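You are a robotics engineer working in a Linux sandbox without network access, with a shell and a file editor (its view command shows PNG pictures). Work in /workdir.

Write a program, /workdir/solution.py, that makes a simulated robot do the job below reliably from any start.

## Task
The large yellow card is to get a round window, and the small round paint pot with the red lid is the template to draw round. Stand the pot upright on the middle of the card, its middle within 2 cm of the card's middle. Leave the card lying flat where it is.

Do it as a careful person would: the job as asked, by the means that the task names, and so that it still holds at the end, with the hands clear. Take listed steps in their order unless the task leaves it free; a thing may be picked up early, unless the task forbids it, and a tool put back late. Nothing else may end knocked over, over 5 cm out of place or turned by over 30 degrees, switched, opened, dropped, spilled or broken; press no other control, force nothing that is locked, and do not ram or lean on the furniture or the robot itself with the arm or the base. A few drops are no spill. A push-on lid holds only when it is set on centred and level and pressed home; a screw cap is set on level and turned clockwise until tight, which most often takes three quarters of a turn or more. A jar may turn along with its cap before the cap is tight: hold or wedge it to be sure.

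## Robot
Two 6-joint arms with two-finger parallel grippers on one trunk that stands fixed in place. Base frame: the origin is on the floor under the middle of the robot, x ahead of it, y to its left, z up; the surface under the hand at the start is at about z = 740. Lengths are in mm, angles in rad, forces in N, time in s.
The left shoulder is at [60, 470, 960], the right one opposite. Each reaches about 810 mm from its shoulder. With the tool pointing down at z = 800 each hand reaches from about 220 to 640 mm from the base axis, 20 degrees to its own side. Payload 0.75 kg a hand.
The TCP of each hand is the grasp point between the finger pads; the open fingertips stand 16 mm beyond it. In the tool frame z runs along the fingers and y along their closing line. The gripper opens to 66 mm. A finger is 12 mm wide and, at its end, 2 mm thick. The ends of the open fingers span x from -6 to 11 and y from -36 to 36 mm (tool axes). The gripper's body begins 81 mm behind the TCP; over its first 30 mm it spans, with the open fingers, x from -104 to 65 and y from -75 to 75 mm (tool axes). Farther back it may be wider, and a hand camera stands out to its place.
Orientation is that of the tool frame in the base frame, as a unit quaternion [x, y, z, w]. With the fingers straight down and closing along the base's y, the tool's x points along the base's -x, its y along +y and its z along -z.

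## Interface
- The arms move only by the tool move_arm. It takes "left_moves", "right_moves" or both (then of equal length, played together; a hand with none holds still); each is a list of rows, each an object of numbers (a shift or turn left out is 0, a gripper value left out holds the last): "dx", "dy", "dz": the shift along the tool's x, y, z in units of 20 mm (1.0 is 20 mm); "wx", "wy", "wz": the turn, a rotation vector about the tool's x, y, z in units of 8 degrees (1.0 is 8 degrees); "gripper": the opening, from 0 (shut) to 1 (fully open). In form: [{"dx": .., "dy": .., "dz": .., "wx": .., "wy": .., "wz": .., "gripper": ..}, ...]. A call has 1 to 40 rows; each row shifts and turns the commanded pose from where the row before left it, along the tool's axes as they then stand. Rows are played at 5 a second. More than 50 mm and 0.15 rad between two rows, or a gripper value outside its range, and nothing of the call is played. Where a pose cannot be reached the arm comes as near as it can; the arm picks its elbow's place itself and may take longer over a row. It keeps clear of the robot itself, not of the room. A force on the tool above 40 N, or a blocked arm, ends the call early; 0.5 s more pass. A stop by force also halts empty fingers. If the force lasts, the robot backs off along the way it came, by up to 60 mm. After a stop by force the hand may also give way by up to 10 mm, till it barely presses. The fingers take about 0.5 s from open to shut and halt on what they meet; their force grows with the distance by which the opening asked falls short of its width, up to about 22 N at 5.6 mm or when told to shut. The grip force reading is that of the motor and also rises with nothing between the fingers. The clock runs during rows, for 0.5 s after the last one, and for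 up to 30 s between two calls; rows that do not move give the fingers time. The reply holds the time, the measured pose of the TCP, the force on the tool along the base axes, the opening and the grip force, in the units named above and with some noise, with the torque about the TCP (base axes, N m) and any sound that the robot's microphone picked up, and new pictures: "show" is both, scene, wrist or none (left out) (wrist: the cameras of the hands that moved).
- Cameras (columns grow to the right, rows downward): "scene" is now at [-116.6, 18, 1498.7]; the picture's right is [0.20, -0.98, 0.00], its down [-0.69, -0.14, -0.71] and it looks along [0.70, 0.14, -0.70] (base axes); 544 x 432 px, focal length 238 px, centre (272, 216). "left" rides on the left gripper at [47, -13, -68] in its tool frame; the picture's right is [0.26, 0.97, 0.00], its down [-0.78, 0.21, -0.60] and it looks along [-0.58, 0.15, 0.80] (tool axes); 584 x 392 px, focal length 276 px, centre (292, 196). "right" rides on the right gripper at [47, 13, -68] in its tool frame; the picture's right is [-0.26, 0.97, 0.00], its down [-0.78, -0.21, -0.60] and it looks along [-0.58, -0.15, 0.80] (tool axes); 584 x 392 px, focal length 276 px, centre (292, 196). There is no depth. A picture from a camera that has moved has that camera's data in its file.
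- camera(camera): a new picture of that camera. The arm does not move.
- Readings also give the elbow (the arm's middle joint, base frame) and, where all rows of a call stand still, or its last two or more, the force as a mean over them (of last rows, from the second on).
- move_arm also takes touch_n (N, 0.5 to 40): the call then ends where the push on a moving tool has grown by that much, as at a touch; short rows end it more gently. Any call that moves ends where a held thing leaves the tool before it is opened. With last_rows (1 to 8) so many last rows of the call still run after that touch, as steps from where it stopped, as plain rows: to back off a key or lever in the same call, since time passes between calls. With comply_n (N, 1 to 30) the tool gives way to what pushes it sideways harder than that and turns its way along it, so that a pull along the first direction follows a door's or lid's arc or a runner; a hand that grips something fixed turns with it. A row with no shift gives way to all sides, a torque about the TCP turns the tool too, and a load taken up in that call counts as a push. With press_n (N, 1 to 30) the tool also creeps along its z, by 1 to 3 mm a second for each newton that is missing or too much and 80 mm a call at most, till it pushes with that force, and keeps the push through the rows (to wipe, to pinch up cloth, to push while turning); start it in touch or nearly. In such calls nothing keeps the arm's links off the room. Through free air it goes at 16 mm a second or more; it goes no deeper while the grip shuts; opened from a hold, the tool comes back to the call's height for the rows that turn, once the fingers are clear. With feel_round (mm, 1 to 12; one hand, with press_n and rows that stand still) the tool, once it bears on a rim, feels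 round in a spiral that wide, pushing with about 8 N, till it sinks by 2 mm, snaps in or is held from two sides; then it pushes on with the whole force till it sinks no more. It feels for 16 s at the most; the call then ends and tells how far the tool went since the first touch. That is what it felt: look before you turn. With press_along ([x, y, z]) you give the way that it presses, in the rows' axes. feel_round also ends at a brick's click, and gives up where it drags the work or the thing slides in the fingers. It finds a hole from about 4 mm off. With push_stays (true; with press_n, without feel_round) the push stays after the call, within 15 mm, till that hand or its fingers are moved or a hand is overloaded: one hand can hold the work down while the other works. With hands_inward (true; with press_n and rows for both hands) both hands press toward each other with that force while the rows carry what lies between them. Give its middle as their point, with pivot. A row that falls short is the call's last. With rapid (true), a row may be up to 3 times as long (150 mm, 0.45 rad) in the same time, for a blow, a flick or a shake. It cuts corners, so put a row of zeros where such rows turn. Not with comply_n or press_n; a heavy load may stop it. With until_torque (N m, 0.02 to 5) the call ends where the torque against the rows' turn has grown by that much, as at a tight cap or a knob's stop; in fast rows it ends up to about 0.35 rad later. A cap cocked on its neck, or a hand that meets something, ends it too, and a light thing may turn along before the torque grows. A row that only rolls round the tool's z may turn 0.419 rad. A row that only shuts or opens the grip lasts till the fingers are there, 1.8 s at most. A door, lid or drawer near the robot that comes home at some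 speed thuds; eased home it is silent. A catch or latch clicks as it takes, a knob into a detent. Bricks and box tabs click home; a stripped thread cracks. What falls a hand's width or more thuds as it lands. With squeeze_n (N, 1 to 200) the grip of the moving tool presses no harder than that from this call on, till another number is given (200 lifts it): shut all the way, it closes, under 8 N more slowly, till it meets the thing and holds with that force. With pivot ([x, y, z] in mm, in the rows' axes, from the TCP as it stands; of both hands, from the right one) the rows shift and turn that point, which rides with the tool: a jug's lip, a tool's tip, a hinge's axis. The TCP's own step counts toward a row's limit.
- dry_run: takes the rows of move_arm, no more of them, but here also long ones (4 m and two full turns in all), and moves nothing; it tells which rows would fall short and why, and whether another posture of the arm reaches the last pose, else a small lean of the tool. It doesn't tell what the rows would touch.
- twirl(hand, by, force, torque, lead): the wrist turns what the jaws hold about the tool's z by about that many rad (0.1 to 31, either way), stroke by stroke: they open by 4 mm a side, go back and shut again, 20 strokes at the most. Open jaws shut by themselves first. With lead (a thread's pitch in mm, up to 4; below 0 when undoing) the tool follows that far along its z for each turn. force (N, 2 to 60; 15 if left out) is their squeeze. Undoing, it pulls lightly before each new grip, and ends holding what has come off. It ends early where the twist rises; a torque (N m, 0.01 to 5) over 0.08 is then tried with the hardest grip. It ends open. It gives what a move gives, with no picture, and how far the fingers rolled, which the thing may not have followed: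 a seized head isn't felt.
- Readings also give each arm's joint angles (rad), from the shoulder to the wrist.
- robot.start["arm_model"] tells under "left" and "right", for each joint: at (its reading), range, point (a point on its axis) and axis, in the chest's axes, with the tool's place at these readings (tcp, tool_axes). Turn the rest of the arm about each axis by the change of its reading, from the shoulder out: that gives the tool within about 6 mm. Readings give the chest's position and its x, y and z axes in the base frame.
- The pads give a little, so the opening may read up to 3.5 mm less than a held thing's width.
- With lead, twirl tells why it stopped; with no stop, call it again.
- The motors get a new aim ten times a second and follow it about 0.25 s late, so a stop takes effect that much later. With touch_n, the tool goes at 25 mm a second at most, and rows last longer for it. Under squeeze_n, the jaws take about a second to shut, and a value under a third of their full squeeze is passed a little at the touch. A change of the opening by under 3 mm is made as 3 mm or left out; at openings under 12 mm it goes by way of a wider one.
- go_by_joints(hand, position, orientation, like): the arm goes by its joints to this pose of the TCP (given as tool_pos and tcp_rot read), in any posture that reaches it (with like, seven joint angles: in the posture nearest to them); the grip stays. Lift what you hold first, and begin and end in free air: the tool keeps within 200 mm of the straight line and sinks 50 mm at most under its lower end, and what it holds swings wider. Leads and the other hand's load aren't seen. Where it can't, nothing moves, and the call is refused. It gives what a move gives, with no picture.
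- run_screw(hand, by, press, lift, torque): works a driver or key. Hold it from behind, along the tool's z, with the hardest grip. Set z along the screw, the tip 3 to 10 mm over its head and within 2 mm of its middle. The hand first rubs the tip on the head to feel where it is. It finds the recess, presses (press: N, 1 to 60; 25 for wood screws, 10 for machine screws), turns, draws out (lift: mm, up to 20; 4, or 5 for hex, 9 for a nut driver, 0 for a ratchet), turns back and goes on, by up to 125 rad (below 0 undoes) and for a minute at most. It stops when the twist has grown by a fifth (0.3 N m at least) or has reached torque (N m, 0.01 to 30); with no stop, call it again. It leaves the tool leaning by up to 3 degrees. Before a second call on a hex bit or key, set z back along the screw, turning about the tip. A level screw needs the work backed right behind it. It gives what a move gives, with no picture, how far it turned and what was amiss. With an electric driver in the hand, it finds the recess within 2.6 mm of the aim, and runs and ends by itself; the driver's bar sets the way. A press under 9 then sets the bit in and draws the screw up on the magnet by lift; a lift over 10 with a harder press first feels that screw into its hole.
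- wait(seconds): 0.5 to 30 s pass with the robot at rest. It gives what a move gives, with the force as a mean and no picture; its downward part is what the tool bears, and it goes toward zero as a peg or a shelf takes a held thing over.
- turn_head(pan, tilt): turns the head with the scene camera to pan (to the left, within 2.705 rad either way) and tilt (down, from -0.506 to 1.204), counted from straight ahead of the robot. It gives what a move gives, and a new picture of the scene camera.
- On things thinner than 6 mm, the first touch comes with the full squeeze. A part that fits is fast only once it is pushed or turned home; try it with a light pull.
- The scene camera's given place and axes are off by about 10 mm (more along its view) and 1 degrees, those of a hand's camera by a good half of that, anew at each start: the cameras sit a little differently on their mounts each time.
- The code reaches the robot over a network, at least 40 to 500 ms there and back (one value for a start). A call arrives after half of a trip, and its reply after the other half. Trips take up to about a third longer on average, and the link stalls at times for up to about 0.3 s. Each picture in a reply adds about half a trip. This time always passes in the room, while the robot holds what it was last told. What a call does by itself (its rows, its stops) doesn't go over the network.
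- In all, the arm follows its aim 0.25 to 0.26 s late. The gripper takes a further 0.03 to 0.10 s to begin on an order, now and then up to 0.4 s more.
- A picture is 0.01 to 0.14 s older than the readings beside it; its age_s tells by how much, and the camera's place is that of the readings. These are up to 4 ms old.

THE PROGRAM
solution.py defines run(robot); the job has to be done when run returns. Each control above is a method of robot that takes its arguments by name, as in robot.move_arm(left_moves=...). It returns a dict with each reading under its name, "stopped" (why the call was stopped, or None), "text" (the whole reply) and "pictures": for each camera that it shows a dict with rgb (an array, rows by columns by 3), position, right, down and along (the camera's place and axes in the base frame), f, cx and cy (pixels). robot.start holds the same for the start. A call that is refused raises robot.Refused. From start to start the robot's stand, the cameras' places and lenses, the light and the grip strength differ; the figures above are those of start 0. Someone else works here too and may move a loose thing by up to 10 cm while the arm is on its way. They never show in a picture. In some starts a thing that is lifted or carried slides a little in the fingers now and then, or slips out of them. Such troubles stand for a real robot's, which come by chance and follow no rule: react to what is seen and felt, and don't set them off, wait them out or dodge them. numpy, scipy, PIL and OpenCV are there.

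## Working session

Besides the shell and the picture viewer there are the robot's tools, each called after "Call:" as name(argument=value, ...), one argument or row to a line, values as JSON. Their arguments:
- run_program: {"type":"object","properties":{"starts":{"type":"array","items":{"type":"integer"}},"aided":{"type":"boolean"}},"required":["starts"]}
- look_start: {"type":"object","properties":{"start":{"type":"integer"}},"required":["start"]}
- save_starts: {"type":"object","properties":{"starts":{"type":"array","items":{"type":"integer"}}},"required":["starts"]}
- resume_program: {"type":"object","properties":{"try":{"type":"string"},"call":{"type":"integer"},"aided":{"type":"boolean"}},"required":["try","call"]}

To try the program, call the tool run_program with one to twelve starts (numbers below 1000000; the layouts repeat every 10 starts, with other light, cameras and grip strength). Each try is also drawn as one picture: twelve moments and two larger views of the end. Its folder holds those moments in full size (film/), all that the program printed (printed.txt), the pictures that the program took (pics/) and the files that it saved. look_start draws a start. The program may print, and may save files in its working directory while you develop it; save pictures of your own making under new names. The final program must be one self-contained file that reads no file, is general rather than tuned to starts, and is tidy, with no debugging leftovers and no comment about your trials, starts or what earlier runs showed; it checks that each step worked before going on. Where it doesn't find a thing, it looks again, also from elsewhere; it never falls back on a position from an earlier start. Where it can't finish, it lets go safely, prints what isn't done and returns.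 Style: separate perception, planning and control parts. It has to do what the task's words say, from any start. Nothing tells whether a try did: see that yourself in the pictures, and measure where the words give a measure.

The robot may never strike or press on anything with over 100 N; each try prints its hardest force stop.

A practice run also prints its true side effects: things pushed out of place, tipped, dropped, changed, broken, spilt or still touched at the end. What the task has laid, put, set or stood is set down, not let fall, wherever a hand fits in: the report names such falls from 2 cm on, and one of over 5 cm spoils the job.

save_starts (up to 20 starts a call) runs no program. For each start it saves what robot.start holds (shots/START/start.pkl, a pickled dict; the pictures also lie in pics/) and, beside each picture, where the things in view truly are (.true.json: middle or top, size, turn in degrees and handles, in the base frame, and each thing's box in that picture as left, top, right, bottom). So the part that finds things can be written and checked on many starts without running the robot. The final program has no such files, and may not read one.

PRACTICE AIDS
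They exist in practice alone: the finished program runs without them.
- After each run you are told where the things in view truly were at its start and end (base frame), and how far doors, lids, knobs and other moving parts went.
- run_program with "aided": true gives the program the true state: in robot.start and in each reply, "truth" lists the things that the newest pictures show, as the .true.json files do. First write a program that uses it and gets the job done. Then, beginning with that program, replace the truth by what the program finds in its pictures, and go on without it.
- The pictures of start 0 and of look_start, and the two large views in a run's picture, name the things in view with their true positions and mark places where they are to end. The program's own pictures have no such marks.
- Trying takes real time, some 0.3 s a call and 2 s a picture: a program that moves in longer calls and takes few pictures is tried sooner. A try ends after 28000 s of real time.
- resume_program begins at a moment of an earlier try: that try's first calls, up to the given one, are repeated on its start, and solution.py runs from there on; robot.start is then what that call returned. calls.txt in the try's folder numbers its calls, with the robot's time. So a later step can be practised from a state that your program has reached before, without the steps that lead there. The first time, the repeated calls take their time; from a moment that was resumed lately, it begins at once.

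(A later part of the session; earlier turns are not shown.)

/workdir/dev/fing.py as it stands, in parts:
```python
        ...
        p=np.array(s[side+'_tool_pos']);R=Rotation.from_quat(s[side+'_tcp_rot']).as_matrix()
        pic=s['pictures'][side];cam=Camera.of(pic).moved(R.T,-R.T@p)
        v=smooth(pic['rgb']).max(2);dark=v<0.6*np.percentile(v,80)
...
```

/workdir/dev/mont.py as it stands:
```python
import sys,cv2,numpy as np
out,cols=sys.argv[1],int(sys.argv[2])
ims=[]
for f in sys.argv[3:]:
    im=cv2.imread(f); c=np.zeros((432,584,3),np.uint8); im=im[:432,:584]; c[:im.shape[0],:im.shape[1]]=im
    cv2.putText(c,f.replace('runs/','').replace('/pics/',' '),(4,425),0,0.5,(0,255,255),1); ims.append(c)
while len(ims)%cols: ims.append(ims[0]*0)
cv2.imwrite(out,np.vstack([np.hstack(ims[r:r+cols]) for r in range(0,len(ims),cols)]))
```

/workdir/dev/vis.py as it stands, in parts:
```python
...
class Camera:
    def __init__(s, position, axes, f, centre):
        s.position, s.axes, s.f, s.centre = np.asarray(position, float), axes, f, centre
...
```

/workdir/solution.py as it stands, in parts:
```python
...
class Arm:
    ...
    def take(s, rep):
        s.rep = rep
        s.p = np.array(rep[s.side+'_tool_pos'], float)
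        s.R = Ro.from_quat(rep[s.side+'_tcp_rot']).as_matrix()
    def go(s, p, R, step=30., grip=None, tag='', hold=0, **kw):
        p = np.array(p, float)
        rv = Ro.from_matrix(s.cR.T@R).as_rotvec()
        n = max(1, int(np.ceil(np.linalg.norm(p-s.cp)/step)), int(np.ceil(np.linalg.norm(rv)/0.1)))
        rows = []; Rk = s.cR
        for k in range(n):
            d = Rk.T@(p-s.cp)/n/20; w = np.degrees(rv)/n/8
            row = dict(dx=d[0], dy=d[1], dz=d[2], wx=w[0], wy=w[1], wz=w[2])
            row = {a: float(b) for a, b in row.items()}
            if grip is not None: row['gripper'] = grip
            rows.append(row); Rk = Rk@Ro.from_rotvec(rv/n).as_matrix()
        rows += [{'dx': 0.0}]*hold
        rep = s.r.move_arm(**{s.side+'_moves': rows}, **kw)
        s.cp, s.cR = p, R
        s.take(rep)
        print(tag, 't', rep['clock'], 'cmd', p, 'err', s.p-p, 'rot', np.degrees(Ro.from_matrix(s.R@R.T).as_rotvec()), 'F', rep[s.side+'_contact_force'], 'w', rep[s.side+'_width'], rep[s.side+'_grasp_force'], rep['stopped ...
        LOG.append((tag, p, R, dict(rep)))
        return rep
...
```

```bash
cd /workdir; cat > dev/core.py <<'E'
"""Stand the paint pot with the red lid on the middle of the large yellow card.

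Lengths are in mm and angles in rad, in the base frame unless the tool frame is named.
"""
from dataclasses import dataclass

import cv2
import numpy as np
from scipy import ndimage
from scipy.optimize import least_squares
from scipy.spatial.transform import Rotation

UP = np.array([0.0, 0.0, 1.0])
TABLE_Z = 740.0
LID_RADIUS = 26.5
LID_HEIGHT = 12.0
LID_ABOVE_FOOT = 36.0            # middle of the lid over the foot of the pot


def unit(vector):
    return vector / np.linalg.norm(vector)


def turn(rotation_vector):
    return Rotation.from_rotvec(rotation_vector).as_matrix()


def turn_between(a, b):
    """The smallest rotation that takes the unit vector a to b."""
    axis = np.cross(a, b)
    return turn(axis / max(np.linalg.norm(axis), 1e-9) * np.arccos(np.clip(a @ b, -1, 1)))


# ---------------------------------------------------------------- perception

@dataclass
class Camera:
    position: np.ndarray
    axes: np.ndarray             # columns: right, down, along
    f: float
    centre: np.ndarray

    @classmethod
    def of(cls, picture):
        axes = np.column_stack([picture[k] for k in ("right", "down", "along")])
        return cls(np.array(picture["position"], float), Rotation.from_matrix(axes).as_matrix(),
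                   picture["f"], np.array([picture["cx"], picture["cy"]]) - 0.5)

    def moved(self, rotation, shift):
        return Camera(rotation @ self.position + shift, rotation @ self.axes, self.f, self.centre)

    def project(self, points):
        local = (points - self.position) @ self.axes
        return self.f * local[..., :2] / np.maximum(local[..., 2:], 1.0) + self.centre

    def rays(self, pixels):
        pixels = np.atleast_2d(pixels)
        return np.column_stack([(pixels - self.centre) / self.f, np.ones(len(pixels))]) @ self.axes.T

    def on_level(self, pixels, z):
        rays = self.rays(pixels)
        return self.position + rays * (z - self.position[2]) / np.minimum(rays[:, 2:], -1e-3)


class Colours:
    """Per-pixel scores of a picture, above zero where the colour is there."""

    def __init__(self, rgb):
        image = cv2.GaussianBlur(np.asarray(rgb, np.float32), (0, 0), 0.6)
        r, g, b = np.moveaxis(image, 2, 0)
        value = image.max(axis=2)
        self.red = (r - np.maximum(g, b)) / (r + 15) - 0.45
        self.yellow = np.minimum(g / (r + 5) - 0.87, (g - b) / (g + 20) - 0.17)
        self.dark = (value < 0.55 * np.percentile(value, 80)) & (self.red < 0)


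def grow(mask, pixels):
    return ndimage.binary_dilation(mask, iterations=pixels)


def patches(mask, least_area):
    """The connected patches of a mask, holes filled, the largest first."""
    _, labels, stats, _ = cv2.connectedComponentsWithStats(mask.astype(np.uint8), connectivity=4)
    areas = stats[1:, cv2.CC_STAT_AREA]
    return [ndimage.binary_fill_holes(labels == i + 1)
            for i in np.argsort(-areas)[:12] if areas[i] >= least_area]


def rim_points(score, patch):
    """Sub-pixel points (column, row) where the score falls through zero at a patch's rim."""
    found = []
    for step in ((0, 1), (0, -1), (1, 0), (-1, 0)):
        rim = patch & ~np.roll(patch, np.negative(step), axis=(0, 1))
        rim[[0, -1]] = rim[:, [0, -1]] = False
        rows, cols = np.nonzero(rim)
        inner, outer = score[rows, cols], score[rows + step[0], cols + step[1]]
        keep = (inner > 0) & (outer <= 0)
        share = inner[keep] / (inner[keep] - outer[keep])
        found.append(np.column_stack([cols[keep] + step[1] * share, rows[keep] + step[0] * share]))
    return np.vstack(found)


def mask_at(mask, pixels):
    return mask[np.rint(pixels[:, 1]).astype(int), np.rint(pixels[:, 0]).astype(int)]


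def robust_fit(residuals, start, scale, spread=0.7):
    """Least squares that first pulls in from afar and then lets go of outliers."""
    rough = least_squares(residuals, start, x_scale=scale, loss="soft_l1", f_scale=2 * spread, max_nfev=30)
    return least_squares(residuals, rough.x, x_scale=scale, loss="cauchy", f_scale=spread, max_nfev=30).x


RING = np.array([[np.cos(a), np.sin(a)] for a in np.linspace(0, 2 * np.pi, 120, endpoint=False)])


def lid_outline(camera, centre, axis, radius=LID_RADIUS):
    """Both rims of the lid in the picture; their convex hull is its silhouette."""
    rims = np.vstack([np.column_stack([radius * RING, np.full(len(RING), z)])
                      for z in (-LID_HEIGHT / 2, LID_HEIGHT / 2)])
    return camera.project(centre + rims @ turn_between(UP, axis).T)


def beyond_hull(pixels, outline):
    """Signed distance of pixels from the convex hull of an outline."""
    return (pixels @ RING.T - (outline @ RING.T).max(axis=0)).max(axis=1)


def beyond_sides(pixels, corners):
    """Signed distance of each pixel from each side of a convex polygon."""
    sides = np.roll(corners, -1, axis=0) - corners
    normals = sides[:, ::-1] * [1, -1] / np.maximum(np.linalg.norm(sides, axis=1), 1e-6)[:, None]
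    normals *= np.sign(((corners - corners.mean(axis=0)) * normals).sum(axis=1))[:, None]
    return pixels @ normals.T - (corners * normals).sum(axis=1)


@dataclass
class Card:
    centre: np.ndarray
    yaw: float
    size: np.ndarray

    def corners(self):
        local = np.array([[1, 1, 0], [-1, 1, 0], [-1, -1, 0], [1, -1, 0]]) * np.append(self.size, 0) / 2
        return self.centre + local @ turn(self.yaw * UP).T


def on_work_area(point):
    return 150 < point[0] < 950 and abs(point[1]) < 750


def find_pot(camera, colours):
    """The middle of the lid of the pot on the table, from a distant view, or None."""
    level = TABLE_Z + LID_ABOVE_FOOT
    best, least_misfit = None, 1.0
    for patch in patches(colours.red > 0, 20):
        rim = rim_points(colours.red, patch)
        guess = camera.on_level(np.argwhere(patch).mean(axis=0)[::-1], level)[0]
        if len(rim) < 12 or not on_work_area(guess):
            continue

        def misses(x):
            return beyond_hull(rim, lid_outline(camera, np.append(x[:2], level), UP, x[2]))

        x = robust_fit(misses, [*guess[:2], LID_RADIUS], 1.0)
        pixel_size = np.linalg.norm(guess - camera.position) / camera.f
        misfit = max(abs(x[2] / LID_RADIUS - 1) / 0.25, np.mean(np.abs(misses(x))) * pixel_size / 2.5)
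        if misfit < least_misfit:
            best, least_misfit = np.append(x[:2], level), misfit
    return best


def card_rim(colours, patch, margin):
    """The rim of a yellow patch, but for where the robot or the pot hides it."""
    rim = rim_points(colours.yellow, patch)
    return rim[~mask_at(grow(colours.dark | (colours.red > 0), margin), rim)]


def find_card(camera, colours):
    """The largest yellow rectangle on the table that shows all four sides, or None."""
    for patch in patches(colours.yellow > 0, 200):
        rim = card_rim(colours, patch, 2)
        if len(rim) < 40:
            continue
        flat = camera.on_level(rim, TABLE_Z)
        centre, size, degrees = cv2.minAreaRect(flat[:, :2].astype(np.float32))
        if not on_work_area(centre) or min(size) < 100 or max(size) > 400:
            continue

        def card_of(x):
            return Card(np.append(x[:2], TABLE_Z), x[2], x[3:])

        def distances(x):
            return beyond_sides(rim, camera.project(card_of(x).corners()))

        x = robust_fit(lambda x: distances(x).max(axis=1), [*centre, np.radians(degrees), *size],
                       [1, 1, 0.01, 1, 1])
        on_side = np.abs(distances(x)) < 1.5
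        if on_side.any(axis=1).mean() > 0.75 and on_side.mean(axis=0).min() > 0.08:
            return card_of(x)
    return None


def fingertip_edges():
    """Points (tool frame) on the edges that outline the open fingertips for a hand camera."""
    one = np.vstack([np.linspace([10.7, 41.0, 0], [7.5, 33.7, 16], 10, endpoint=False),
                     np.linspace([7.5, 33.0, 16], [-2.7, 33.0, 16], 12)[1:-1],
                     np.linspace([-5.6, 33.0, 0], [-2.7, 33.0, 16], 10, endpoint=False)])
    return np.vstack([one, one * [1, -1, 1]])


def calibrate_mount(camera, images):
    """Shift a hand camera (tool frame) to where it sees the open fingertips as its pictures do.

    The fingers alone stay dark in all the pictures. Gives None if they aren't made out.
    """
    dark = Colours(np.max(images, axis=0)).dark
    distance = ndimage.distance_transform_edt(~dark) - ndimage.distance_transform_edt(dark)
    distance = ndimage.gaussian_filter(distance - 0.5 * np.sign(distance), 0.8)
    edges = fingertip_edges()

    def misses(shift):
        pixels = camera.project(edges - shift)
        return ndimage.map_coordinates(distance, [pixels[..., 1], pixels[..., 0]], order=1, mode="nearest")

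    shifts = np.stack(np.meshgrid(*[np.arange(-20.0, 21.0, 2.0)] * 3), axis=-1).reshape(-1, 1, 3)
    rough = shifts[np.minimum(np.abs(misses(shifts)), 8).mean(axis=1).argmin(), 0]
    shift = robust_fit(misses, rough, 1.0)
    return camera.moved(np.eye(3), shift) if np.mean(np.abs(misses(shift))) < 1.5 else None


@dataclass
class Lid:
    centre: np.ndarray
    axis: np.ndarray


def measure_lid(camera, colours, up):
    """The lid's pose from close by, in the camera's frame of reference, or None."""
    solid = ndimage.binary_opening(colours.red > 0, iterations=3)
    for patch in patches(solid, 900)[:2]:
        rim = rim_points(colours.red, grow(patch, 2) & (colours.red > 0) | patch)
        if len(rim) < 100:
            continue
        rim = rim[::len(rim) // 200 + 1]
        at_finger = mask_at(grow(colours.dark, 3), rim)
        middle, radius = cv2.minEnclosingCircle(rim.astype(np.float32))
        guess = camera.position + camera.rays(middle)[0] * LID_RADIUS * camera.f / radius

        def lid_of(x):
            return Lid(x[:3], turn(x[3:]) @ up)

        def misses(x):
            lid = lid_of(x)
            beyond = beyond_hull(rim, lid_outline(camera, lid.centre, lid.axis))
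            return np.where(at_finger, np.maximum(beyond, 0), beyond)

        x = robust_fit(lambda x: np.append(misses(x), x[3:] / 0.2), [*guess, 0, 0, 0], [1, 1, 1, .02, .02, .02])
        on_outline = np.abs(misses(x)[~at_finger]) < 2
        if on_outline.sum() > 0.35 * len(rim) and on_outline.mean() > 0.7:
            return lid_of(x)
    return None


# ------------------------------------------------------------------ planning

LID_IN_GRIP = np.array([1.5, 0.0, -4.0])       # middle of the lid in the tool frame
LEANS = np.radians(np.arange(25, 49))
EASY_STRETCH = 0.91                            # of the arm's length; it gets stiff beyond
FULL_STRETCH = 0.975


class Reach:
    """What one arm reaches with its hand leaning away from the shoulder."""

    def __init__(self, start, side):
        model = start["arm_model"][side]
        shoulder, elbow, wrist = (np.array(model["point"][i]) for i in (1, 3, 5))
        self.shoulder = np.array(start["chest position"]) + shoulder
        self.arm_length = np.linalg.norm(elbow - shoulder) + np.linalg.norm(wrist - elbow)
        self.hand_length = np.linalg.norm(np.array(model["tcp"]) - wrist)

    def hand_axes(self, point, lean):
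        """Tool axes at a point: fingers down and outward, closing line level."""
        outward = unit((point - self.shoulder) * [1, 1, 0])
        z = np.sin(lean) * outward - np.cos(lean) * UP
        y = np.cross(UP, outward)
        return np.column_stack([np.cross(y, z), y, z])

    def stretch(self, points, lean):
        wrists = [p - self.hand_length * self.hand_axes(p, lean)[:, 2] for p in points]
        return max(np.linalg.norm(w - self.shoulder) for w in wrists) / self.arm_length

    def lean_for(self, points):
        """The least lean that reaches all the points with ease, else the greatest."""
        return next((lean for lean in LEANS if self.stretch(points, lean) <= EASY_STRETCH), LEANS[-1])


def plan_rows(start, start_axes, goal, goal_axes, step):
    """Rows for move_arm along a straight line, easing in and out."""
    rotation = Rotation.from_matrix(start_axes.T @ goal_axes).as_rotvec()
    count = int(np.ceil(1.5 * max(np.linalg.norm(goal - start) / step, np.linalg.norm(rotation) / 0.13)))
    times = np.linspace(0, 1, min(max(count, 1), 38) + 1)
    shares = times ** 2 * (3 - 2 * times)
    rows = []
    for done, share in zip(shares, np.diff(shares)):
        shift = (start_axes @ turn(done * rotation)).T @ (goal - start) * share / 20
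        twist = np.degrees(rotation) * share / 8
        rows.append(dict(zip(("dx", "dy", "dz", "wx", "wy", "wz"), map(float, [*shift, *twist]))))
    return rows


# ------------------------------------------------------------------- control

class Arm:
    """One arm: the pose that it was last told, and the pose that it reads."""

    def __init__(self, robot, side):
        self.robot, self.side = robot, side
        self.reach = Reach(robot.start, side)
        self.read(robot.start)
        self.aim, self.aim_axes = self.position, self.axes
        self.given_mount = Camera.of(robot.start["pictures"][side]).moved(self.axes.T, -self.axes.T @ self.position)
        self.mount = None
        self.open_images = [robot.start["pictures"][side]["rgb"]]

    def read(self, reply):
        self.position = np.array(reply[self.side + "_tool_pos"], float)
        self.axes = Rotation.from_quat(reply[self.side + "_tcp_rot"]).as_matrix()
        self.width = reply[self.side + "_width"]
        self.force = np.array(reply[self.side + "_contact_force"], float)

    def play(self, rows, **options):
        reply = self.robot.move_arm(**{self.side + "_moves": rows}, **options)
        self.read(reply)
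        if reply["stopped"]:
            self.aim, self.aim_axes = self.position, self.axes
        return reply["stopped"]

    def move(self, goal, axes=None, step=40.0, **options):
        axes = self.aim_axes if axes is None else axes
        rows = plan_rows(self.aim, self.aim_axes, goal, axes, step)
        self.aim, self.aim_axes = goal, axes
        return self.play(rows, **options)

    def settle(self, goal, axes=None, step=40.0, tolerance=2.0):
        stopped = self.move(goal, axes, step)
        for _ in range(3):
            if stopped or np.linalg.norm(goal - self.position) < tolerance:
                break
            lead = np.clip(self.aim - self.position, -12, 12)
            stopped = self.move(goal + lead, step=step)
        return stopped

    def grip(self, opening):
        return self.play([{"gripper": opening}, {"gripper": opening}])

    def look(self):
        reply = self.robot.camera(camera=self.side)
        self.read(reply)
        rgb = reply["pictures"][self.side]["rgb"]
        if self.width > 65:
            self.open_images.append(rgb)
        return Colours(rgb)
E
cat > dev/wrap.py <<'E'


import pickle as _pk
np.set_printoptions(precision=1, suppress=True, linewidth=200)
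class _Spy:
    def __init__(s, robot):
        s._r = robot; s.start = robot.start; s.Refused = robot.Refused; s.log = [('start', {}, dict(robot.start))]
    def __getattr__(s, n):
        f = getattr(s._r, n)
        def g(**kw):
            rep = f(**kw); s.log.append((n, kw, dict(rep)))
            side = 'right' if 'right_moves' in kw and 'left_moves' not in kw else 'left'
            if side + '_tool_pos' in rep:
                print('   #%d %s t=%.1f' % (len(s.log)-1, n, rep['clock']), side[0], rep[side+'_tool_pos'], 'F', rep[side+'_contact_force'], 'w', rep[side+'_width'], rep.get('stopped') or '')
            return rep
        return g
_run = run
def run(robot):
    spy = _Spy(robot)
    try: _run(spy)
    finally: _pk.dump(spy.log, open('log.pkl', 'wb'))
E
cat > dev/e2.py <<'E'


def scene(robot):
    rep = robot.turn_head(pan=0.0, tilt=0.85)
    pic = rep['pictures']['scene']; cam, col = Camera.of(pic), Colours(pic['rgb'])
    return find_pot(cam, col), find_card(cam, col)

def run(robot):
    L, R = Arm(robot, 'left'), Arm(robot, 'right')
    R.move(np.array([300., -370, 1020])); L.move(np.array([300., 370, 1020])); L.look()
    pot, card = scene(robot)
    print(pot, card)
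    lean = L.reach.lean_for([pot, card.centre + UP*36]); print('lean', np.degrees(lean))
    axes = L.reach.hand_axes(pot, lean)
    L.move(pot - axes @ [-25, 0, 150], axes)
    col = L.look()
    L.mount = calibrate_mount(L.given_mount, L.open_images); print('mount', L.mount.position - L.given_mount.position)
    def see(tag, col=None):
        lid = measure_lid(L.mount, col or L.look(), L.axes.T @ UP)
        if lid is None: print(tag, 'no lid'); return None
        true = turn_between(L.axes @ lid.axis, UP) @ L.axes
        print(tag, 'lid tool', lid.centre, 'axis', np.degrees(L.axes @ lid.axis)[:2], 'base', L.position + true @ lid.centre)
        return lid, true
    lid, true = see('150', col)
    for s in (55, 25, 0):
        goal = L.position + true @ (lid.centre - LID_IN_GRIP - [0, 0, s])
        L.settle(goal, step=20)
        lid, true = see(str(s))
    L.grip(0.0)
    lid, true = see('held')
    g = L.position.copy()
    L.settle(g + 30*UP, step=12)
    see('lifted')
    goal = g + (card.centre - pot) * [1, 1, 0] + 30*UP
    a = L.position.copy()
    for k in (0.3, 0.55, 1.0):
        p = a + k*(goal - a)
        L.move(p, L.reach.hand_axes(p, lean), step=20)
        see('carry%.1f' % k)
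    L.settle(goal); see('hover'); robot.camera(camera='scene')
    L.move(L.aim - 15*UP, step=8)
    for k in range(9):
        L.move(L.aim - 3*UP); print('aim', L.aim, 'err', L.position - L.aim)
    see('down')
    L.move(L.position + 2*UP)
    L.grip(1.0)
    see('open')
    L.move(L.aim - 60*L.aim_axes[:, 2], step=15); see('back60')
    L.move(L.aim - L.aim_axes @ [-25, 0, 90]); see('back150')
    L.move(np.array([300., 370, 1020]))
    print(scene(robot))
E
cat dev/core.py dev/e2.py dev/wrap.py > solution.py; cat > dev/t1.py <<'E'
import sys,pickle,json,time
sys.path.insert(0,'dev')
from core import *
np.set_printoptions(precision=1,suppress=True,linewidth=200)
for i in range(20):
    s=pickle.load(open(f'shots/{i}/start.pkl','rb'));pic=s['pictures']['scene'];t=time.time();cam,col=Camera.of(pic),Colours(pic['rgb'])
    p,c=find_pot(cam,col),find_card(cam,col);print(i,p,c and (c.centre,c.size),'%.2f'%(time.time()-t))
log=pickle.load(open('runs/002_start0/log.pkl','rb'))
class Rb: start=pickle.load(open(f'shots/0/start.pkl','rb'))
L=Arm(Rb,'left');t=time.time();L.mount=calibrate_mount(L.given_mount,L.open_images);print(L.mount.position-L.given_mount.position,time.time()-t)
for tag,p,R,r in log:
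    if 'left' in r.get('pictures',{}):
        L.read(r);t=time.time();lid=measure_lid(L.mount,Colours(r['pictures']['left']['rgb']),L.axes.T@UP)
        print(tag,lid and (lid.centre,np.degrees(L.axes@lid.axis)),'%.2f'%(time.time()-t))
E
python3 dev/t1.py | sed 's/array//g'
```

```text
0 [455.6 -10.8 776. ] (([674.6, 126.5, 740. ]), ([197.6, 149.1])) 0.05
1 [365.7  -2.8 776. ] (([577. , 128.3, 740. ]), ([191.9, 140.3])) 0.04
2 [362.7 -34.9 776. ] None 0.04
3 [443.2  12.7 776. ] (([661.8, 151.4, 740. ]), ([197.5, 146.4])) 0.04
4 [383.6   2.5 776. ] (([602.9, 141. , 740. ]), ([198.8, 148.1])) 0.05
5 [355.7 -25.6 776. ] (([562.3, 113.8, 740. ]), ([193. , 140.9])) 0.05
6 [420.6   4.7 776. ] (([631.3, 143. , 740. ]), ([192.4, 140.9])) 0.04
7 [377.   17.1 776. ] (([591.1, 147.6, 740. ]), ([189.5, 139.9])) 0.04
8 [383.2 -39.5 776. ] (([595.3,  97.2, 740. ]), ([190.9, 139.1])) 0.04
9 [425.7   8.8 776. ] (([639.4, 145.8, 740. ]), ([194.8, 143.3])) 0.04
10 [425.3  21.9 776. ] (([641.6, 157.4, 740. ]), ([194.8, 142.1])) 0.03
11 [404.5  14.5 776. ] (([628.3, 149. , 740. ]), ([196.8, 147.6])) 0.04
12 [389.1 -35.8 776. ] None 0.03
13 [442.7  16.3 776. ] (([653.6, 155.4, 740. ]), ([189.4, 139.7])) 0.06
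14 [354.9 -11.3 776. ] None 0.05
15 [354.7 -54.8 776. ] (([562. ,  76.3, 740. ]), ([191.2, 139.9])) 0.07
16 [417.5   7.9 776. ] (([630.5, 141.9, 740. ]), ([192.9, 142.1])) 0.04
17 [388.9  -1.5 776. ] (([603.6, 134.7, 740. ]), ([194.9, 147.2])) 0.06
18 [385.4 -46.9 776. ] (([599.3,  92.4, 740. ]), ([196. , 142.4])) 0.08
19 [446.8  10.5 776. ] None 0.05
[-0.5  6.   0.8] 0.0949099063873291
hover150 (([ -2.8,  -8. , 153.6]), ([ 3.1,  2.6, 57.1])) 0.05
hover100 (([-11.1,  -0.7, 101.4]), ([ 2.8,  2.7, 57.2])) 0.05
hover60 (([-10.4,   2.3,  61.5]), ([ 2.9,  3.6, 57.1])) 0.05
half (([-12.4,   5.8,  49.4]), ([ 2.7,  2.5, 57.2])) 0.04
shut (([-12.5,   6.5,  49.6]), ([ 3.6,  2.2, 57.1])) 0.06
open (([-12.5,   7.1,  49.7]), ([ 2.8,  3. , 57.1])) 0.04
card120 None 0.01
card0 None 0.01
```

Call:
run_program(
  starts=[0,1,2],
  aided=true,
)

```text
start 0: the program crashed; ended at 5 s after 3 calls; force stops 0; side effects: none; picture: runs/003_start0/film.png
truly, at the start (base frame, mm): paint pot middle [430.0, 10.0, 760.0], turned -90.0 degrees; perforated card middle [643.0, 146.0, 744.0], its own corners [[572.0, 249.0, 742.0], [564.0, 50.0, 742.0], [714.0, 44.0, 742.0], [722.0, 243.0, 742.0]], 100% lying open; paint pot lid middle [430.0, 10.0, 776.0], turned -90.0 degrees; paper strip middle [550.0, -114.0, 740.0], its own corners [[452.0, -78.0, 740.0], [645.0, -160.0, 740.0], [649.0, -151.0, 740.0], [456.0, -69.0, 740.0]], 100% lying open; paper folding stick middle [535.0, -225.0, 743.0], turned -4.0 degrees; steel ruler middle [651.0, 321.0, 742.0], turned 179.0 degrees; cutting mat middle [650.0, 150.0, 741.0], turned -90.0 degrees; glue stick cap middle [655.0, -215.0, 816.0], turned -90.0 degrees; wooden gift tag middle [515.0, -350.0, 741.0], turned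 -96.0 degrees; glue stick middle [655.0, -215.0, 778.0], turned -90.0 degrees; eraser middle [650.0, -290.0, 745.0], turned -22.0 degrees; perforated card middle [545.0, 585.0, 742.0], its own corners [[467.0, 682.0, 740.0], [474.0, 483.0, 740.0], [623.0, 488.0, 740.0], [616.0, 687.0, 740.0]], 100% lying open; wooden gift tag middle [510.0, -445.0, 741.0], turned -85.0 degrees
truly, at the end (base frame, mm): paint pot middle [430.0, 10.0, 760.0], turned -90.0 degrees; perforated card middle [643.0, 146.0, 744.0], its own corners [[572.0, 249.0, 742.0], [564.0, 50.0, 742.0], [714.0, 44.0, 742.0], [722.0, 243.0, 742.0]], 100% lying open; wooden gift tag middle [515.0, -350.0, 741.0], turned -96.0 degrees; wooden gift tag middle [510.0, -445.0, 741.0], turned -85.0 degrees; paper folding stick middle [535.0, -225.0, 743.0], turned -4.0 degrees; perforated card middle [545.0, 585.0, 742.0], its own corners [[467.0, 682.0, 740.0], [474.0, 483.0, 740.0], [623.0, 488.0, 740.0], [616.0, 687.0, 740.0]], 100% lying open; glue stick cap middle [655.0, -215.0, 816.0], turned -90.0 degrees; wooden plaque middle [640.0, -415.0, 743.0], turned -86.0 degrees; steel ruler middle [651.0, 321.0, 742.0], turned 179.0 degrees
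   #1 move_arm t=2.8 r [301.5, -368.0, 1019.6] F [11.6, 6.0, 3.8] w 66.0 
   #2 move_arm t=4.9 l [302.5, 368.1, 1018.5] F [11.7, -6.5, 3.8] w 66.0 
Traceback (most recent call last):
  File "solution.py", line 434, in run
    try: _run(spy)
         ~~~~^^^^^
  File "solution.py", line 373, in run
    R.move(np.array([300., -370, 1020])); L.move(np.array([300., 370, 1020])); L.look()
                                                                               ~~~~~~^^
  File "solution.py", line 359, in look
    self.read(reply)
    ~~~~~~~~~^^^^^^^
  File "solution.py", line 327, in read
    self.position = np.array(reply[self.side + "_tool_pos"], float)
                             ~~~~~^^^^^^^^^^^^^^^^^^^^^^^^^
KeyError: 'left_tool_pos'

start 1: the program crashed; ended at 5 s after 3 calls; force stops 0; side effects: none; picture: runs/003_start1/film.png
truly, at the start (base frame, mm): paint pot middle [380.0, 10.0, 760.0], turned -90.0 degrees; perforated card middle [593.0, 146.0, 744.0], its own corners [[522.0, 249.0, 742.0], [514.0, 50.0, 742.0], [664.0, 44.0, 742.0], [672.0, 243.0, 742.0]], 100% lying open; paint pot lid middle [380.0, 10.0, 776.0], turned -90.0 degrees; paper strip middle [500.0, -114.0, 740.0], its own corners [[402.0, -78.0, 740.0], [595.0, -160.0, 740.0], [599.0, -151.0, 740.0], [406.0, -69.0, 740.0]], 100% lying open; paper folding stick middle [485.0, -225.0, 743.0], turned -4.0 degrees; glue stick cap middle [605.0, -215.0, 816.0], turned -90.0 degrees; glue stick middle [605.0, -215.0, 778.0], turned -90.0 degrees; wooden gift tag middle [465.0, -350.0, 741.0], turned -96.0 degrees; eraser middle [600.0, -290.0, 745.0], turned -22.0 degrees; steel ruler middle [601.0, 321.0, 742.0], turned 179.0 degrees; cutting mat middle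 [600.0, 150.0, 741.0], turned -90.0 degrees; thanks stamp middle [705.0, -228.0, 768.0], turned -71.0 degrees; wooden gift tag middle [460.0, -445.0, 741.0], turned -85.0 degrees; wooden plaque middle [590.0, -415.0, 743.0], turned -86.0 degrees; for you stamp middle [728.0, -297.0, 768.0], turned -114.0 degrees; hello stamp middle [684.0, -378.0, 768.0], turned -84.0 degrees
truly, at the end (base frame, mm): paint pot middle [380.0, 10.0, 760.0], turned -90.0 degrees; perforated card middle [593.0, 146.0, 744.0], its own corners [[522.0, 249.0, 742.0], [514.0, 50.0, 742.0], [664.0, 44.0, 742.0], [672.0, 243.0, 742.0]], 100% lying open; wooden gift tag middle [465.0, -350.0, 741.0], turned -96.0 degrees; wooden gift tag middle [460.0, -445.0, 741.0], turned -85.0 degrees; paper folding stick middle [485.0, -225.0, 743.0], turned -4.0 degrees; glue stick cap middle [605.0, -215.0, 816.0], turned -90.0 degrees; perforated card middle [495.0, 585.0, 742.0], its own corners [[417.0, 682.0, 740.0], [424.0, 483.0, 740.0], [573.0, 488.0, 740.0], [566.0, 687.0, 740.0]], 100% lying open; wooden plaque middle [590.0, -415.0, 743.0], turned -86.0 degrees; steel ruler middle [601.0, 321.0, 742.0], turned 179.0 degrees; eraser middle [600.0, -290.0, 745.0], turned -22.0 degrees; glue stick middle [605.0, -215.0, 778.0], turned -90.0 degrees; paper strip middle [500.0, -114.0, 740.0], its own corners [[402.0, -78.0, 740.0], [595.0, -160.0, 740.0], [599.0, -151.0, 740.0], [406.0, -69.0, 740.0]], 100% lying open; paint pot lid middle [380.0, 10.0, 776.0], turned -90.0 degrees; green-backed scouring sponge middle [580.0, -575.0, 756.0]
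   #1 move_arm t=2.7 r [301.0, -367.7, 1018.4] F [11.6, 6.4, 2.0] w 65.9 
   #2 move_arm t=4.7 l [301.2, 368.1, 1019.0] F [11.5, -6.2, 5.4] w 65.9 
Traceback (most recent call last):
  File "solution.py", line 434, in run
    try: _run(spy)
         ~~~~^^^^^
  File "solution.py", line 373, in run
    R.move(np.array([300., -370, 1020])); L.move(np.array([300., 370, 1020])); L.look()
                                                                               ~~~~~~^^
  File "solution.py", line 359, in look
    self.read(reply)
    ~~~~~~~~~^^^^^^^
  File "solution.py", line 327, in read
    self.position = np.array(reply[self.side + "_tool_pos"], float)
                             ~~~~~^^^^^^^^^^^^^^^^^^^^^^^^^
KeyError: 'left_tool_pos'

start 2: the program crashed; ended at 6 s after 3 calls; force stops 0; side effects: none; picture: runs/003_start2/film.png
truly, at the start (base frame, mm): paint pot middle [380.0, -40.0, 760.0], turned -90.0 degrees; perforated card middle [593.0, 96.0, 744.0], its own corners [[522.0, 199.0, 742.0], [514.0, 0.0, 742.0], [664.0, -6.0, 742.0], [672.0, 193.0, 742.0]], 100% lying open; paint pot lid middle [380.0, -40.0, 776.0], turned -90.0 degrees; paper strip middle [500.0, -164.0, 740.0], its own corners [[402.0, -128.0, 740.0], [595.0, -210.0, 740.0], [599.0, -201.0, 740.0], [406.0, -119.0, 740.0]], 100% lying open; paper folding stick middle [485.0, -275.0, 743.0], turned -4.0 degrees; glue stick cap middle [605.0, -265.0, 816.0], turned -90.0 degrees; glue stick middle [605.0, -265.0, 778.0], turned -90.0 degrees; cutting mat middle [600.0, 100.0, 741.0], turned -90.0 degrees; steel ruler middle [601.0, 271.0, 742.0], turned 179.0 degrees; wooden gift tag middle [465.0, -400.0, 741.0], turned -96.0 degrees; eraser middle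 [600.0, -340.0, 745.0], turned -22.0 degrees
truly, at the end (base frame, mm): paint pot middle [380.0, -40.0, 760.0], turned -90.0 degrees; perforated card middle [593.0, 96.0, 744.0], its own corners [[522.0, 199.0, 742.0], [514.0, 0.0, 742.0], [664.0, -6.0, 742.0], [672.0, 193.0, 742.0]], 100% lying open; wooden gift tag middle [465.0, -400.0, 741.0], turned -96.0 degrees; paper folding stick middle [485.0, -275.0, 743.0], turned -4.0 degrees; wooden gift tag middle [460.0, -495.0, 741.0], turned -85.0 degrees; perforated card middle [495.0, 535.0, 742.0], its own corners [[417.0, 632.0, 740.0], [424.0, 433.0, 740.0], [573.0, 438.0, 740.0], [566.0, 637.0, 740.0]], 100% lying open; glue stick cap middle [605.0, -265.0, 816.0], turned -90.0 degrees; paper strip middle [500.0, -164.0, 740.0], its own corners [[402.0, -128.0, 740.0], [595.0, -210.0, 740.0], [599.0, -201.0, 740.0], [406.0, -119.0, 740.0]], 100% lying open; glue stick middle [605.0, -265.0, 778.0], turned -90.0 degrees; eraser middle [600.0, -340.0, 745.0], turned -22.0 degrees; wooden plaque middle [590.0, -465.0, 743.0], turned -86.0 degrees; paint pot lid middle [380.0, -40.0, 776.0], turned -90.0 degrees; steel ruler middle [601.0, 271.0, 742.0], turned 179.0 degrees
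   #1 move_arm t=2.9 r [300.3, -368.5, 1018.9] F [11.5, 6.4, 3.7] w 65.9 
   #2 move_arm t=5.2 l [300.7, 367.4, 1017.2] F [11.1, -5.9, 4.5] w 65.9 
Traceback (most recent call last):
  File "solution.py", line 434, in run
    try: _run(spy)
         ~~~~^^^^^
  File "solution.py", line 373, in run
    R.move(np.array([300., -370, 1020])); L.move(np.array([300., 370, 1020])); L.look()
                                                                               ~~~~~~^^
  File "solution.py", line 359, in look
    self.read(reply)
    ~~~~~~~~~^^^^^^^
  File "solution.py", line 327, in read
    self.position = np.array(reply[self.side + "_tool_pos"], float)
                             ~~~~~^^^^^^^^^^^^^^^^^^^^^^^^^
KeyError: 'left_tool_pos'
```

```bash
cd /workdir; python3 - <<'E'
s=open('dev/core.py').read()
s=s.replace('''        reply = self.robot.camera(camera=self.side)
        self.read(reply)
''','''        reply = self.robot.move_arm(**{self.side + "_moves": [{"dx": 0.0}]}, show="wrist")
        self.read(reply)
''')
open('dev/core.py','w').write(s)
E
cat dev/core.py dev/e2.py dev/wrap.py > solution.py
```

```text
(no output)
```

Call:
run_program(
  starts=[0],
  aided=true,
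)

```text
start 0: the program crashed; ended at 30 s after 23 calls; force stops 0; side effects: none; picture: runs/004_start0/film.png
truly, at the start (base frame, mm): paint pot middle [430.0, 10.0, 760.0], turned -90.0 degrees; perforated card middle [643.0, 146.0, 744.0], its own corners [[572.0, 249.0, 742.0], [564.0, 50.0, 742.0], [714.0, 44.0, 742.0], [722.0, 243.0, 742.0]], 100% lying open; paint pot lid middle [430.0, 10.0, 776.0], turned -90.0 degrees; paper strip middle [550.0, -114.0, 740.0], its own corners [[452.0, -78.0, 740.0], [645.0, -160.0, 740.0], [649.0, -151.0, 740.0], [456.0, -69.0, 740.0]], 100% lying open; paper folding stick middle [535.0, -225.0, 743.0], turned -4.0 degrees; steel ruler middle [651.0, 321.0, 742.0], turned 179.0 degrees; cutting mat middle [650.0, 150.0, 741.0], turned -90.0 degrees; glue stick cap middle [655.0, -215.0, 816.0], turned -90.0 degrees; wooden gift tag middle [515.0, -350.0, 741.0], turned -96.0 degrees; glue stick middle [655.0, -215.0, 778.0], turned -90.0 degrees; eraser middle [650.0, -290.0, 745.0], turned -22.0 degrees; perforated card middle [545.0, 585.0, 742.0], its own corners [[467.0, 682.0, 740.0], [474.0, 483.0, 740.0], [623.0, 488.0, 740.0], [616.0, 687.0, 740.0]], 100% lying open; wooden gift tag middle [510.0, -445.0, 741.0], turned -85.0 degrees
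truly, at the end (base frame, mm): paint pot middle [452.0, -13.0, 760.0], turned -86.0 degrees; perforated card middle [643.0, 146.0, 744.0], its own corners [[572.0, 249.0, 742.0], [564.0, 50.0, 742.0], [714.0, 44.0, 742.0], [722.0, 243.0, 742.0]], 100% lying open; paint pot lid middle [452.0, -13.0, 776.0], turned -86.0 degrees; paper strip middle [550.0, -114.0, 740.0], its own corners [[452.0, -78.0, 740.0], [645.0, -160.0, 740.0], [649.0, -151.0, 740.0], [456.0, -69.0, 740.0]], 100% lying open; cutting mat middle [650.0, 150.0, 741.0], turned -90.0 degrees; paper folding stick middle [535.0, -225.0, 743.0], turned -4.0 degrees; glue stick middle [655.0, -215.0, 778.0], turned -90.0 degrees; glue stick cap middle [655.0, -215.0, 816.0], turned -90.0 degrees; wooden gift tag middle [515.0, -350.0, 741.0], turned -96.0 degrees; wooden gift tag middle [510.0, -445.0, 741.0], turned -85.0 degrees; steel ruler middle [651.0, 321.0, 742.0], turned 179.0 degrees; eraser middle [650.0, -290.0, 745.0], turned -22.0 degrees; thanks stamp middle [755.0, -228.0, 768.0], turned -71.0 degrees; wooden plaque middle [640.0, -415.0, 743.0], turned -86.0 degrees
 -6.4, 3.9] w 66.0 
   #3 move_arm t=5.8 l [301.8, 368.3, 1018.7] F [12.7, -7.2, 2.5] w 66.0 
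   #4 turn_head t=7.2 l [301.6, 368.4, 1018.5] F [11.5, -5.8, 2.7] w 66.0 
[449.2 -12.2 776. ] Card(centre=array([665.7, 125.4, 740. ]), yaw=np.float64(1.5477331428488426), size=array([196.8, 147.2]))
lean 48.00000000000001
   #5 move_arm t=10.7 l [361.7, 124.6, 879.6] F [-7.3, 9.8, 3.9] w 66.0 
   #6 move_arm t=11.6 l [361.9, 124.3, 879.8] F [-6.9, 9.7, 4.7] w 66.0 
mount [-0.5  6.   0.9]
150 lid tool [-34.2 -17.1 168.8] axis [2.6 2.3] base [448.8  14.8 777.8]
   #7 move_arm t=13.9 l [416.6, 80.6, 830.5] F [-7.4, 9.2, 7.4] w 66.0 
   #8 move_arm t=15.1 l [425.7, 70.3, 818.0] F [-7.0, 10.1, 7.8] w 66.0 
   #9 move_arm t=15.9 l [426.0, 70.0, 818.0] F [-6.0, 9.4, 8.5] w 66.0 
   #10 move_arm t=16.8 l [425.2, 69.1, 818.4] F [-5.5, 9.5, 5.2] w 66.0 
   #11 move_arm t=17.7 l [425.3, 68.8, 818.5] F [-4.0, 8.8, 5.7] w 66.0 
55 lid tool [-13.5 -24.9  62.4] axis [2.4 2.9] base [444.6  15.2 780.5]
   #12 move_arm t=18.8 l [426.2, 68.2, 810.3] F [-6.7, 10.2, 9.2] w 66.0 
   #13 move_arm t=20.1 l [436.9, 56.5, 800.0] F [-6.7, 10.3, 10.7] w 66.0 
   #14 move_arm t=21.0 l [437.1, 56.3, 799.9] F [-4.5, 5.5, 6.9] w 66.0 
   #15 move_arm t=21.9 l [437.0, 56.2, 799.8] F [-2.8, 4.4, 4.6] w 66.0 
   #16 move_arm t=22.8 l [437.0, 56.1, 799.8] F [-2.4, 5.2, 5.3] w 66.0 
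25 lid tool [-16.4 -24.2  39.4] axis [2.5 2.9] base [447.1  11.9 781.1]
   #17 move_arm t=23.8 l [442.0, 51.3, 799.0] F [-7.2, 10.5, 13.1] w 66.0 
   #18 move_arm t=24.9 l [455.4, 37.2, 798.1] F [-9.3, 11.9, 19.1] w 66.0 
   #19 move_arm t=25.8 l [455.6, 36.9, 798.0] F [-3.8, 1.2, 12.5] w 65.8 
   #20 move_arm t=26.8 l [446.3, 39.0, 786.0] F [0.0, -3.8, 3.0] w 66.0 
   #21 move_arm t=27.7 l [444.2, 40.1, 783.8] F [0.9, -3.6, 3.1] w 66.0 
0 lid tool [-33.8 -16.   36.7] axis [ 5.6 -0.4] base [467.4  -6.9 783.5]
   #22 move_arm t=29.4 l [443.9, 40.3, 782.9] F [-0.2, -0.8, 3.8] w 0.0 
   #23 move_arm t=30.2 l [443.7, 40.5, 782.6] F [-0.1, -0.9, 4.2] w 0.0 
held no lid
Traceback (most recent call last):
  File "solution.py", line 434, in run
    try: _run(spy)
         ~~~~^^^^^
  File "solution.py", line 393, in run
    lid, true = see('held')
    ^^^^^^^^^
TypeError: cannot unpack non-iterable NoneType object
```

```bash
cd /workdir; python3 - <<'E'
import pickle
log=pickle.load(open('runs/004_start0/log.pkl','rb'))
for i in (5,7,8,12,13):
    n,kw,r=log[i]
    print(i,len(kw['left_moves']),r['stopped'],[l for l in r['text'].split('\n') if not l.startswith(('right','chest','head','left_ft','left_width','left_grasp','left_elbow'))])
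print(log[5][2].keys())
E
d=runs/004_start0/pics; ls $d; python3 dev/mont.py dev/z.png 2 $d/006_left.png $d/011_left.png $d/016_left.png $d/021_left.png
```

```text
5 14 None ['clock: 10.7', 'left_tool_pos: [361.7, 124.6, 879.6]', 'left_tcp_rot: [0.357, 0.861, -0.153, 0.327]', 'left_contact_force: [-7.3, 9.8, 3.9]', 'left_joint angles: [0.862, 0.192, 0.0, 2.182, -0.611, 0.037, 0.679]', "left hand out of reach, approached as far as the arm can: row 12 (row 12: the arm can't take that pose from this posture; short by 20.0 mm and 0.07 rad)", "left joints allow a turn about the tool's z of: [4.712, -2.443]"]
7 7 None ['clock: 13.9', 'left_tool_pos: [416.6, 80.6, 830.5]', 'left_tcp_rot: [0.358, 0.861, -0.152, 0.329]', 'left_contact_force: [-7.4, 9.2, 7.4]', 'left_joint angles: [0.831, 0.476, 0.0, 1.923, -0.747, 0.002, 0.785]', "left joints allow a turn about the tool's z of: [6.109, -5.934]"]
8 2 None ['clock: 15.1', 'left_tool_pos: [425.7, 70.3, 818.0]', 'left_tcp_rot: [0.357, 0.861, -0.153, 0.328]', 'left_contact_force: [-7.0, 10.1, 7.8]', 'left_joint angles: [0.831, 0.538, 0.0, 1.864, -0.744, 0.0, 0.785]', "left joints allow a turn about the tool's z of: [6.109, -5.934]"]
12 1 None ['clock: 18.8', 'left_tool_pos: [426.2, 68.2, 810.3]', 'left_tcp_rot: [0.358, 0.862, -0.153, 0.324]', 'left_contact_force: [-6.7, 10.2, 9.2]', 'left_joint angles: [0.831, 0.56, 0.0, 1.85, -0.728, -0.005, 0.771]', "left joints allow a turn about the tool's z of: [4.014, -4.014]"]
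13 2 None ['clock: 20.1', 'left_tool_pos: [436.9, 56.5, 800.0]', 'left_tcp_rot: [0.355, 0.861, -0.157, 0.328]', 'left_contact_force: [-6.7, 10.3, 10.7]', 'left_joint angles: [0.831, 0.621, 0.0, 1.784, -0.688, -0.009, 0.737]', "left joints allow a turn about the tool's z of: [4.014, -4.189]"]
dict_keys(['stopped', 'text', 'clock', 'left_tool_pos', 'left_tcp_rot', 'left_contact_force', 'left_ft_torque', 'left_width', 'left_grasp_force', 'left_joint angles', 'left_elbow', 'left hand out of reach, approached as far as the arm can', 'right_tool_pos', 'right_tcp_rot', 'right_contact_force', 'right_ft_torque', 'right_width', 'right_grasp_force', 'right_joint angles', 'right_elbow', "left joints allow a turn about the tool's z of", 'chest position', 'chest axes', 'head pan, tilt', 'truth', 'pictures'])
000_left.json
000_left.png
000_right.json
000_right.png
000_scene.json
000_scene.png
003_left.json
003_left.png
005_scene.json
005_scene.png
007_left.json
007_left.png
013_left.json
013_left.png
019_left.json
019_left.png
025_left.json
025_left.png
027_left.json
027_left.png[ WARN:0@0.008] global loadsave.cpp:275 findDecoder imread_('runs/004_start0/pics/006_left.png'): can't open/read file: check file path/integrity
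Traceback (most recent call last):
  File "/workdir/dev/mont.py", line 5, in <module>
    im=cv2.imread(f); c=np.zeros((432,584,3),np.uint8); im=im[:432,:584]; c[:im.shape[0],:im.shape[1]]=im
                                                           ~~^^^^^^^^^^^
TypeError: 'NoneType' object is not subscriptable
```

View /workdir/dev/z.png

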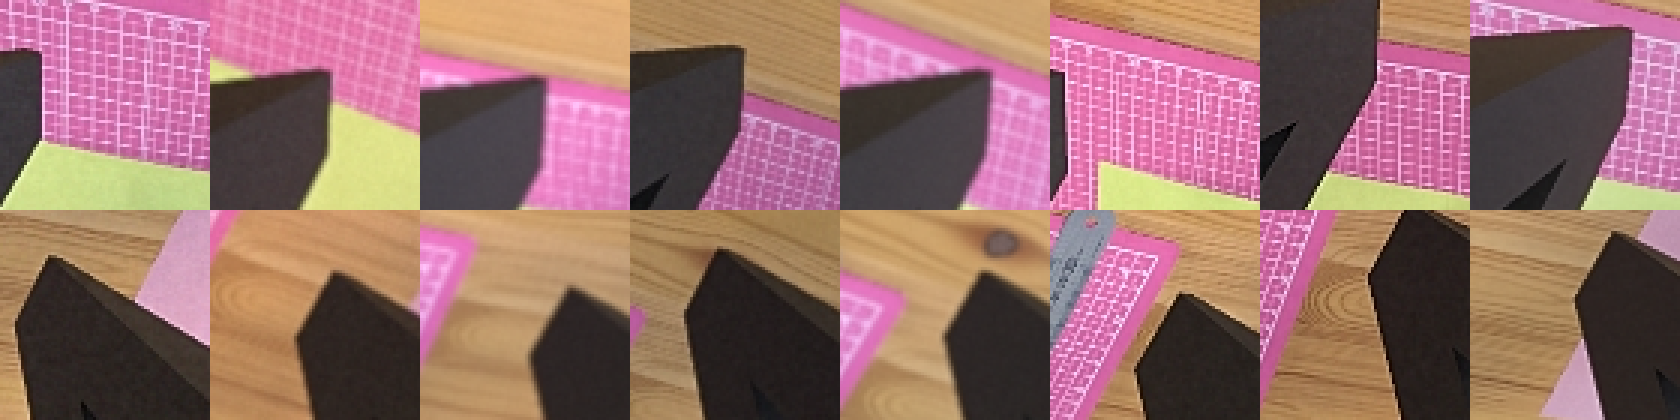

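```bash
cd /workdir; python3 - <<'E'
s=open('dev/core.py').read()
a=s.index('class Reach:'); b=s.index('def plan_rows')
s=s[:a]+'''class Reach:
    """How one arm holds its hand: fingers down, leaning away from the shoulder."""

    def __init__(self, start, side):
        model = start["arm_model"][side]
        shoulder, elbow, wrist = (np.array(model["point"][i]) for i in (1, 3, 5))
        self.shoulder = np.array(start["chest position"]) + shoulder
        self.arm_length = np.linalg.norm(elbow - shoulder) + np.linalg.norm(wrist - elbow)
        self.hand_length = np.linalg.norm(np.array(model["tcp"]) - wrist)
        self.sign = np.sign(self.shoulder[1])

    def _wrist(self, point, lean):
        """The wrist's distance from the shoulder, outward and upward."""
        offset = point - self.shoulder
        return np.array([np.hypot(*offset[:2]), offset[2]]) - self.hand_length * np.array([np.sin(lean), -np.cos(lean)])

    def stretch(self, points, lean):
        return max(np.linalg.norm(self._wrist(p, lean)) for p in points) / self.arm_length

    def lean_for(self, points):
        """The least lean that reaches all the points with ease, else the greatest."""
        return next((lean for lean in LEANS if self.stretch(points, lean) <= EASY_STRETCH), LEANS[-1])

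    def hand_axes(self, point, lean, roll=0.0):
        """Tool axes at a point, swung aside where the wrist would else be straight and lock."""
        out, up = self._wrist(point, lean)
        forearm_dip = np.arccos(min(self.stretch([point], lean), 1.0)) - np.arctan2(up, out)
        wrist_bend = np.pi / 2 - lean - forearm_dip
        swing = self.sign * MOST_SWING * np.clip(1 - wrist_bend / EASY_BEND, 0, 1)
        outward = turn(swing * UP) @ unit((point - self.shoulder) * [1, 1, 0])
        z = np.sin(lean) * outward - np.cos(lean) * UP
        y = np.cross(UP, outward)
        return np.column_stack([np.cross(y, z), y, z]) @ turn(roll * UP)


'''+s[b:]
s=s.replace('''FULL_STRETCH = 0.975
''','''FULL_STRETCH = 0.975
EASY_BEND = 0.45
MOST_SWING = 0.6
''').replace('np.arange(25, 49)','np.arange(25, 47)')
s=s.replace('''        if reply["stopped"]:
            self.aim, self.aim_axes = self.position, self.axes
        return reply["stopped"]
''','''        cut_short = (bool(reply["stopped"]) or "out of reach" in reply["text"]
                     or np.linalg.norm(self.aim - self.position) > 25)
        if cut_short:
            self.aim, self.aim_axes = self.position, self.axes
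        return cut_short
''')
open('dev/core.py','w').write(s)
E
cat > dev/e2.py <<'E'


def scene(robot):
    rep = robot.turn_head(pan=0.0, tilt=0.85)
    pic = rep['pictures']['scene']; cam, col = Camera.of(pic), Colours(pic['rgb'])
    return find_pot(cam, col), find_card(cam, col)

def run(robot):
    L, R = Arm(robot, 'left'), Arm(robot, 'right')
    R.move(np.array([300., -370, 1020])); L.move(np.array([300., 370, 1020])); L.look()
    pot, card = scene(robot)
    print(pot, card)
    rel = (card.centre - pot) * [1, 1, 0]
    axes = L.reach.hand_axes(pot + 100*UP, np.radians(22))
    L.move(pot - axes @ [-25, 0, 150], axes)
    col = L.look(); robot.camera(camera='scene')
    L.mount = calibrate_mount(L.given_mount, L.open_images); print('mount', L.mount.position - L.given_mount.position)
    def see(tag, col=None):
        lid = measure_lid(L.mount, col or L.look(), L.axes.T @ UP)
        if lid is None: print(tag, 'no lid'); return None, None
        true = turn_between(L.axes @ lid.axis, UP) @ L.axes
        print(tag, 'lid tool', lid.centre, 'axis', np.degrees(L.axes @ lid.axis)[:2], 'vy %.1f' % np.degrees(lid.axis[1]), 'base', L.position + true @ lid.centre)
        return lid, true
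    lid, true = see('150', col)
    pot = L.position + true @ lid.centre
    lean = L.reach.lean_for([pot, pot + rel]); 
    err = L.axes.T @ true
    up = err.T @ L.reach.hand_axes(pot, lean).T @ UP
    roll = np.arctan2(-up[1], -up[0])
    print('lean', np.degrees(lean), 'roll', np.degrees(roll))
    axes = L.reach.hand_axes(pot, lean, roll)
    s = 50
    for k in range(8):
        goal = L.position + true @ lid.centre - axes @ L.axes.T @ true @ (LID_IN_GRIP + [0, 0, s])
        L.settle(goal, axes, step=20)
        lid, true = see(str(s))
        off = lid.centre - LID_IN_GRIP
        if abs(off[1]) < 2.5 and abs(off[0]) < 4:
            if s == 0: break
            s = 22 if s == 50 else 0
    else: return
    L.grip(0.0)
    lid, true = see('held')
    g = L.position.copy()
    L.settle(g + 30*UP, step=12)
    see('lifted')
    goal = g + rel + 30*UP
    a = L.position.copy()
    for k in (0.3, 0.55, 1.0):
        p = a + k*(goal - a)
        L.move(p, L.reach.hand_axes(p, lean, roll), step=20)
        see('carry%.1f' % k)
    L.settle(goal); see('hover'); robot.camera(camera='scene')
    L.move(L.aim - 15*UP, step=8)
    for k in range(9):
        L.move(L.aim - 3*UP); print('aim', L.aim, 'err', L.position - L.aim)
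    see('down')
    L.move(L.position + 2*UP)
    L.grip(1.0)
    see('open')
    L.move(L.aim - 60*L.aim_axes[:, 2], step=15); see('back60')
    L.move(L.aim - L.aim_axes @ [-25, 0, 90]); see('back150')
    L.move(np.array([300., 370, 1020]), L.reach.hand_axes(np.array([300., 370, 1020]), 0))
    print(scene(robot))
E
cat dev/core.py dev/e2.py dev/wrap.py > solution.py
```

```text
(no output)
```

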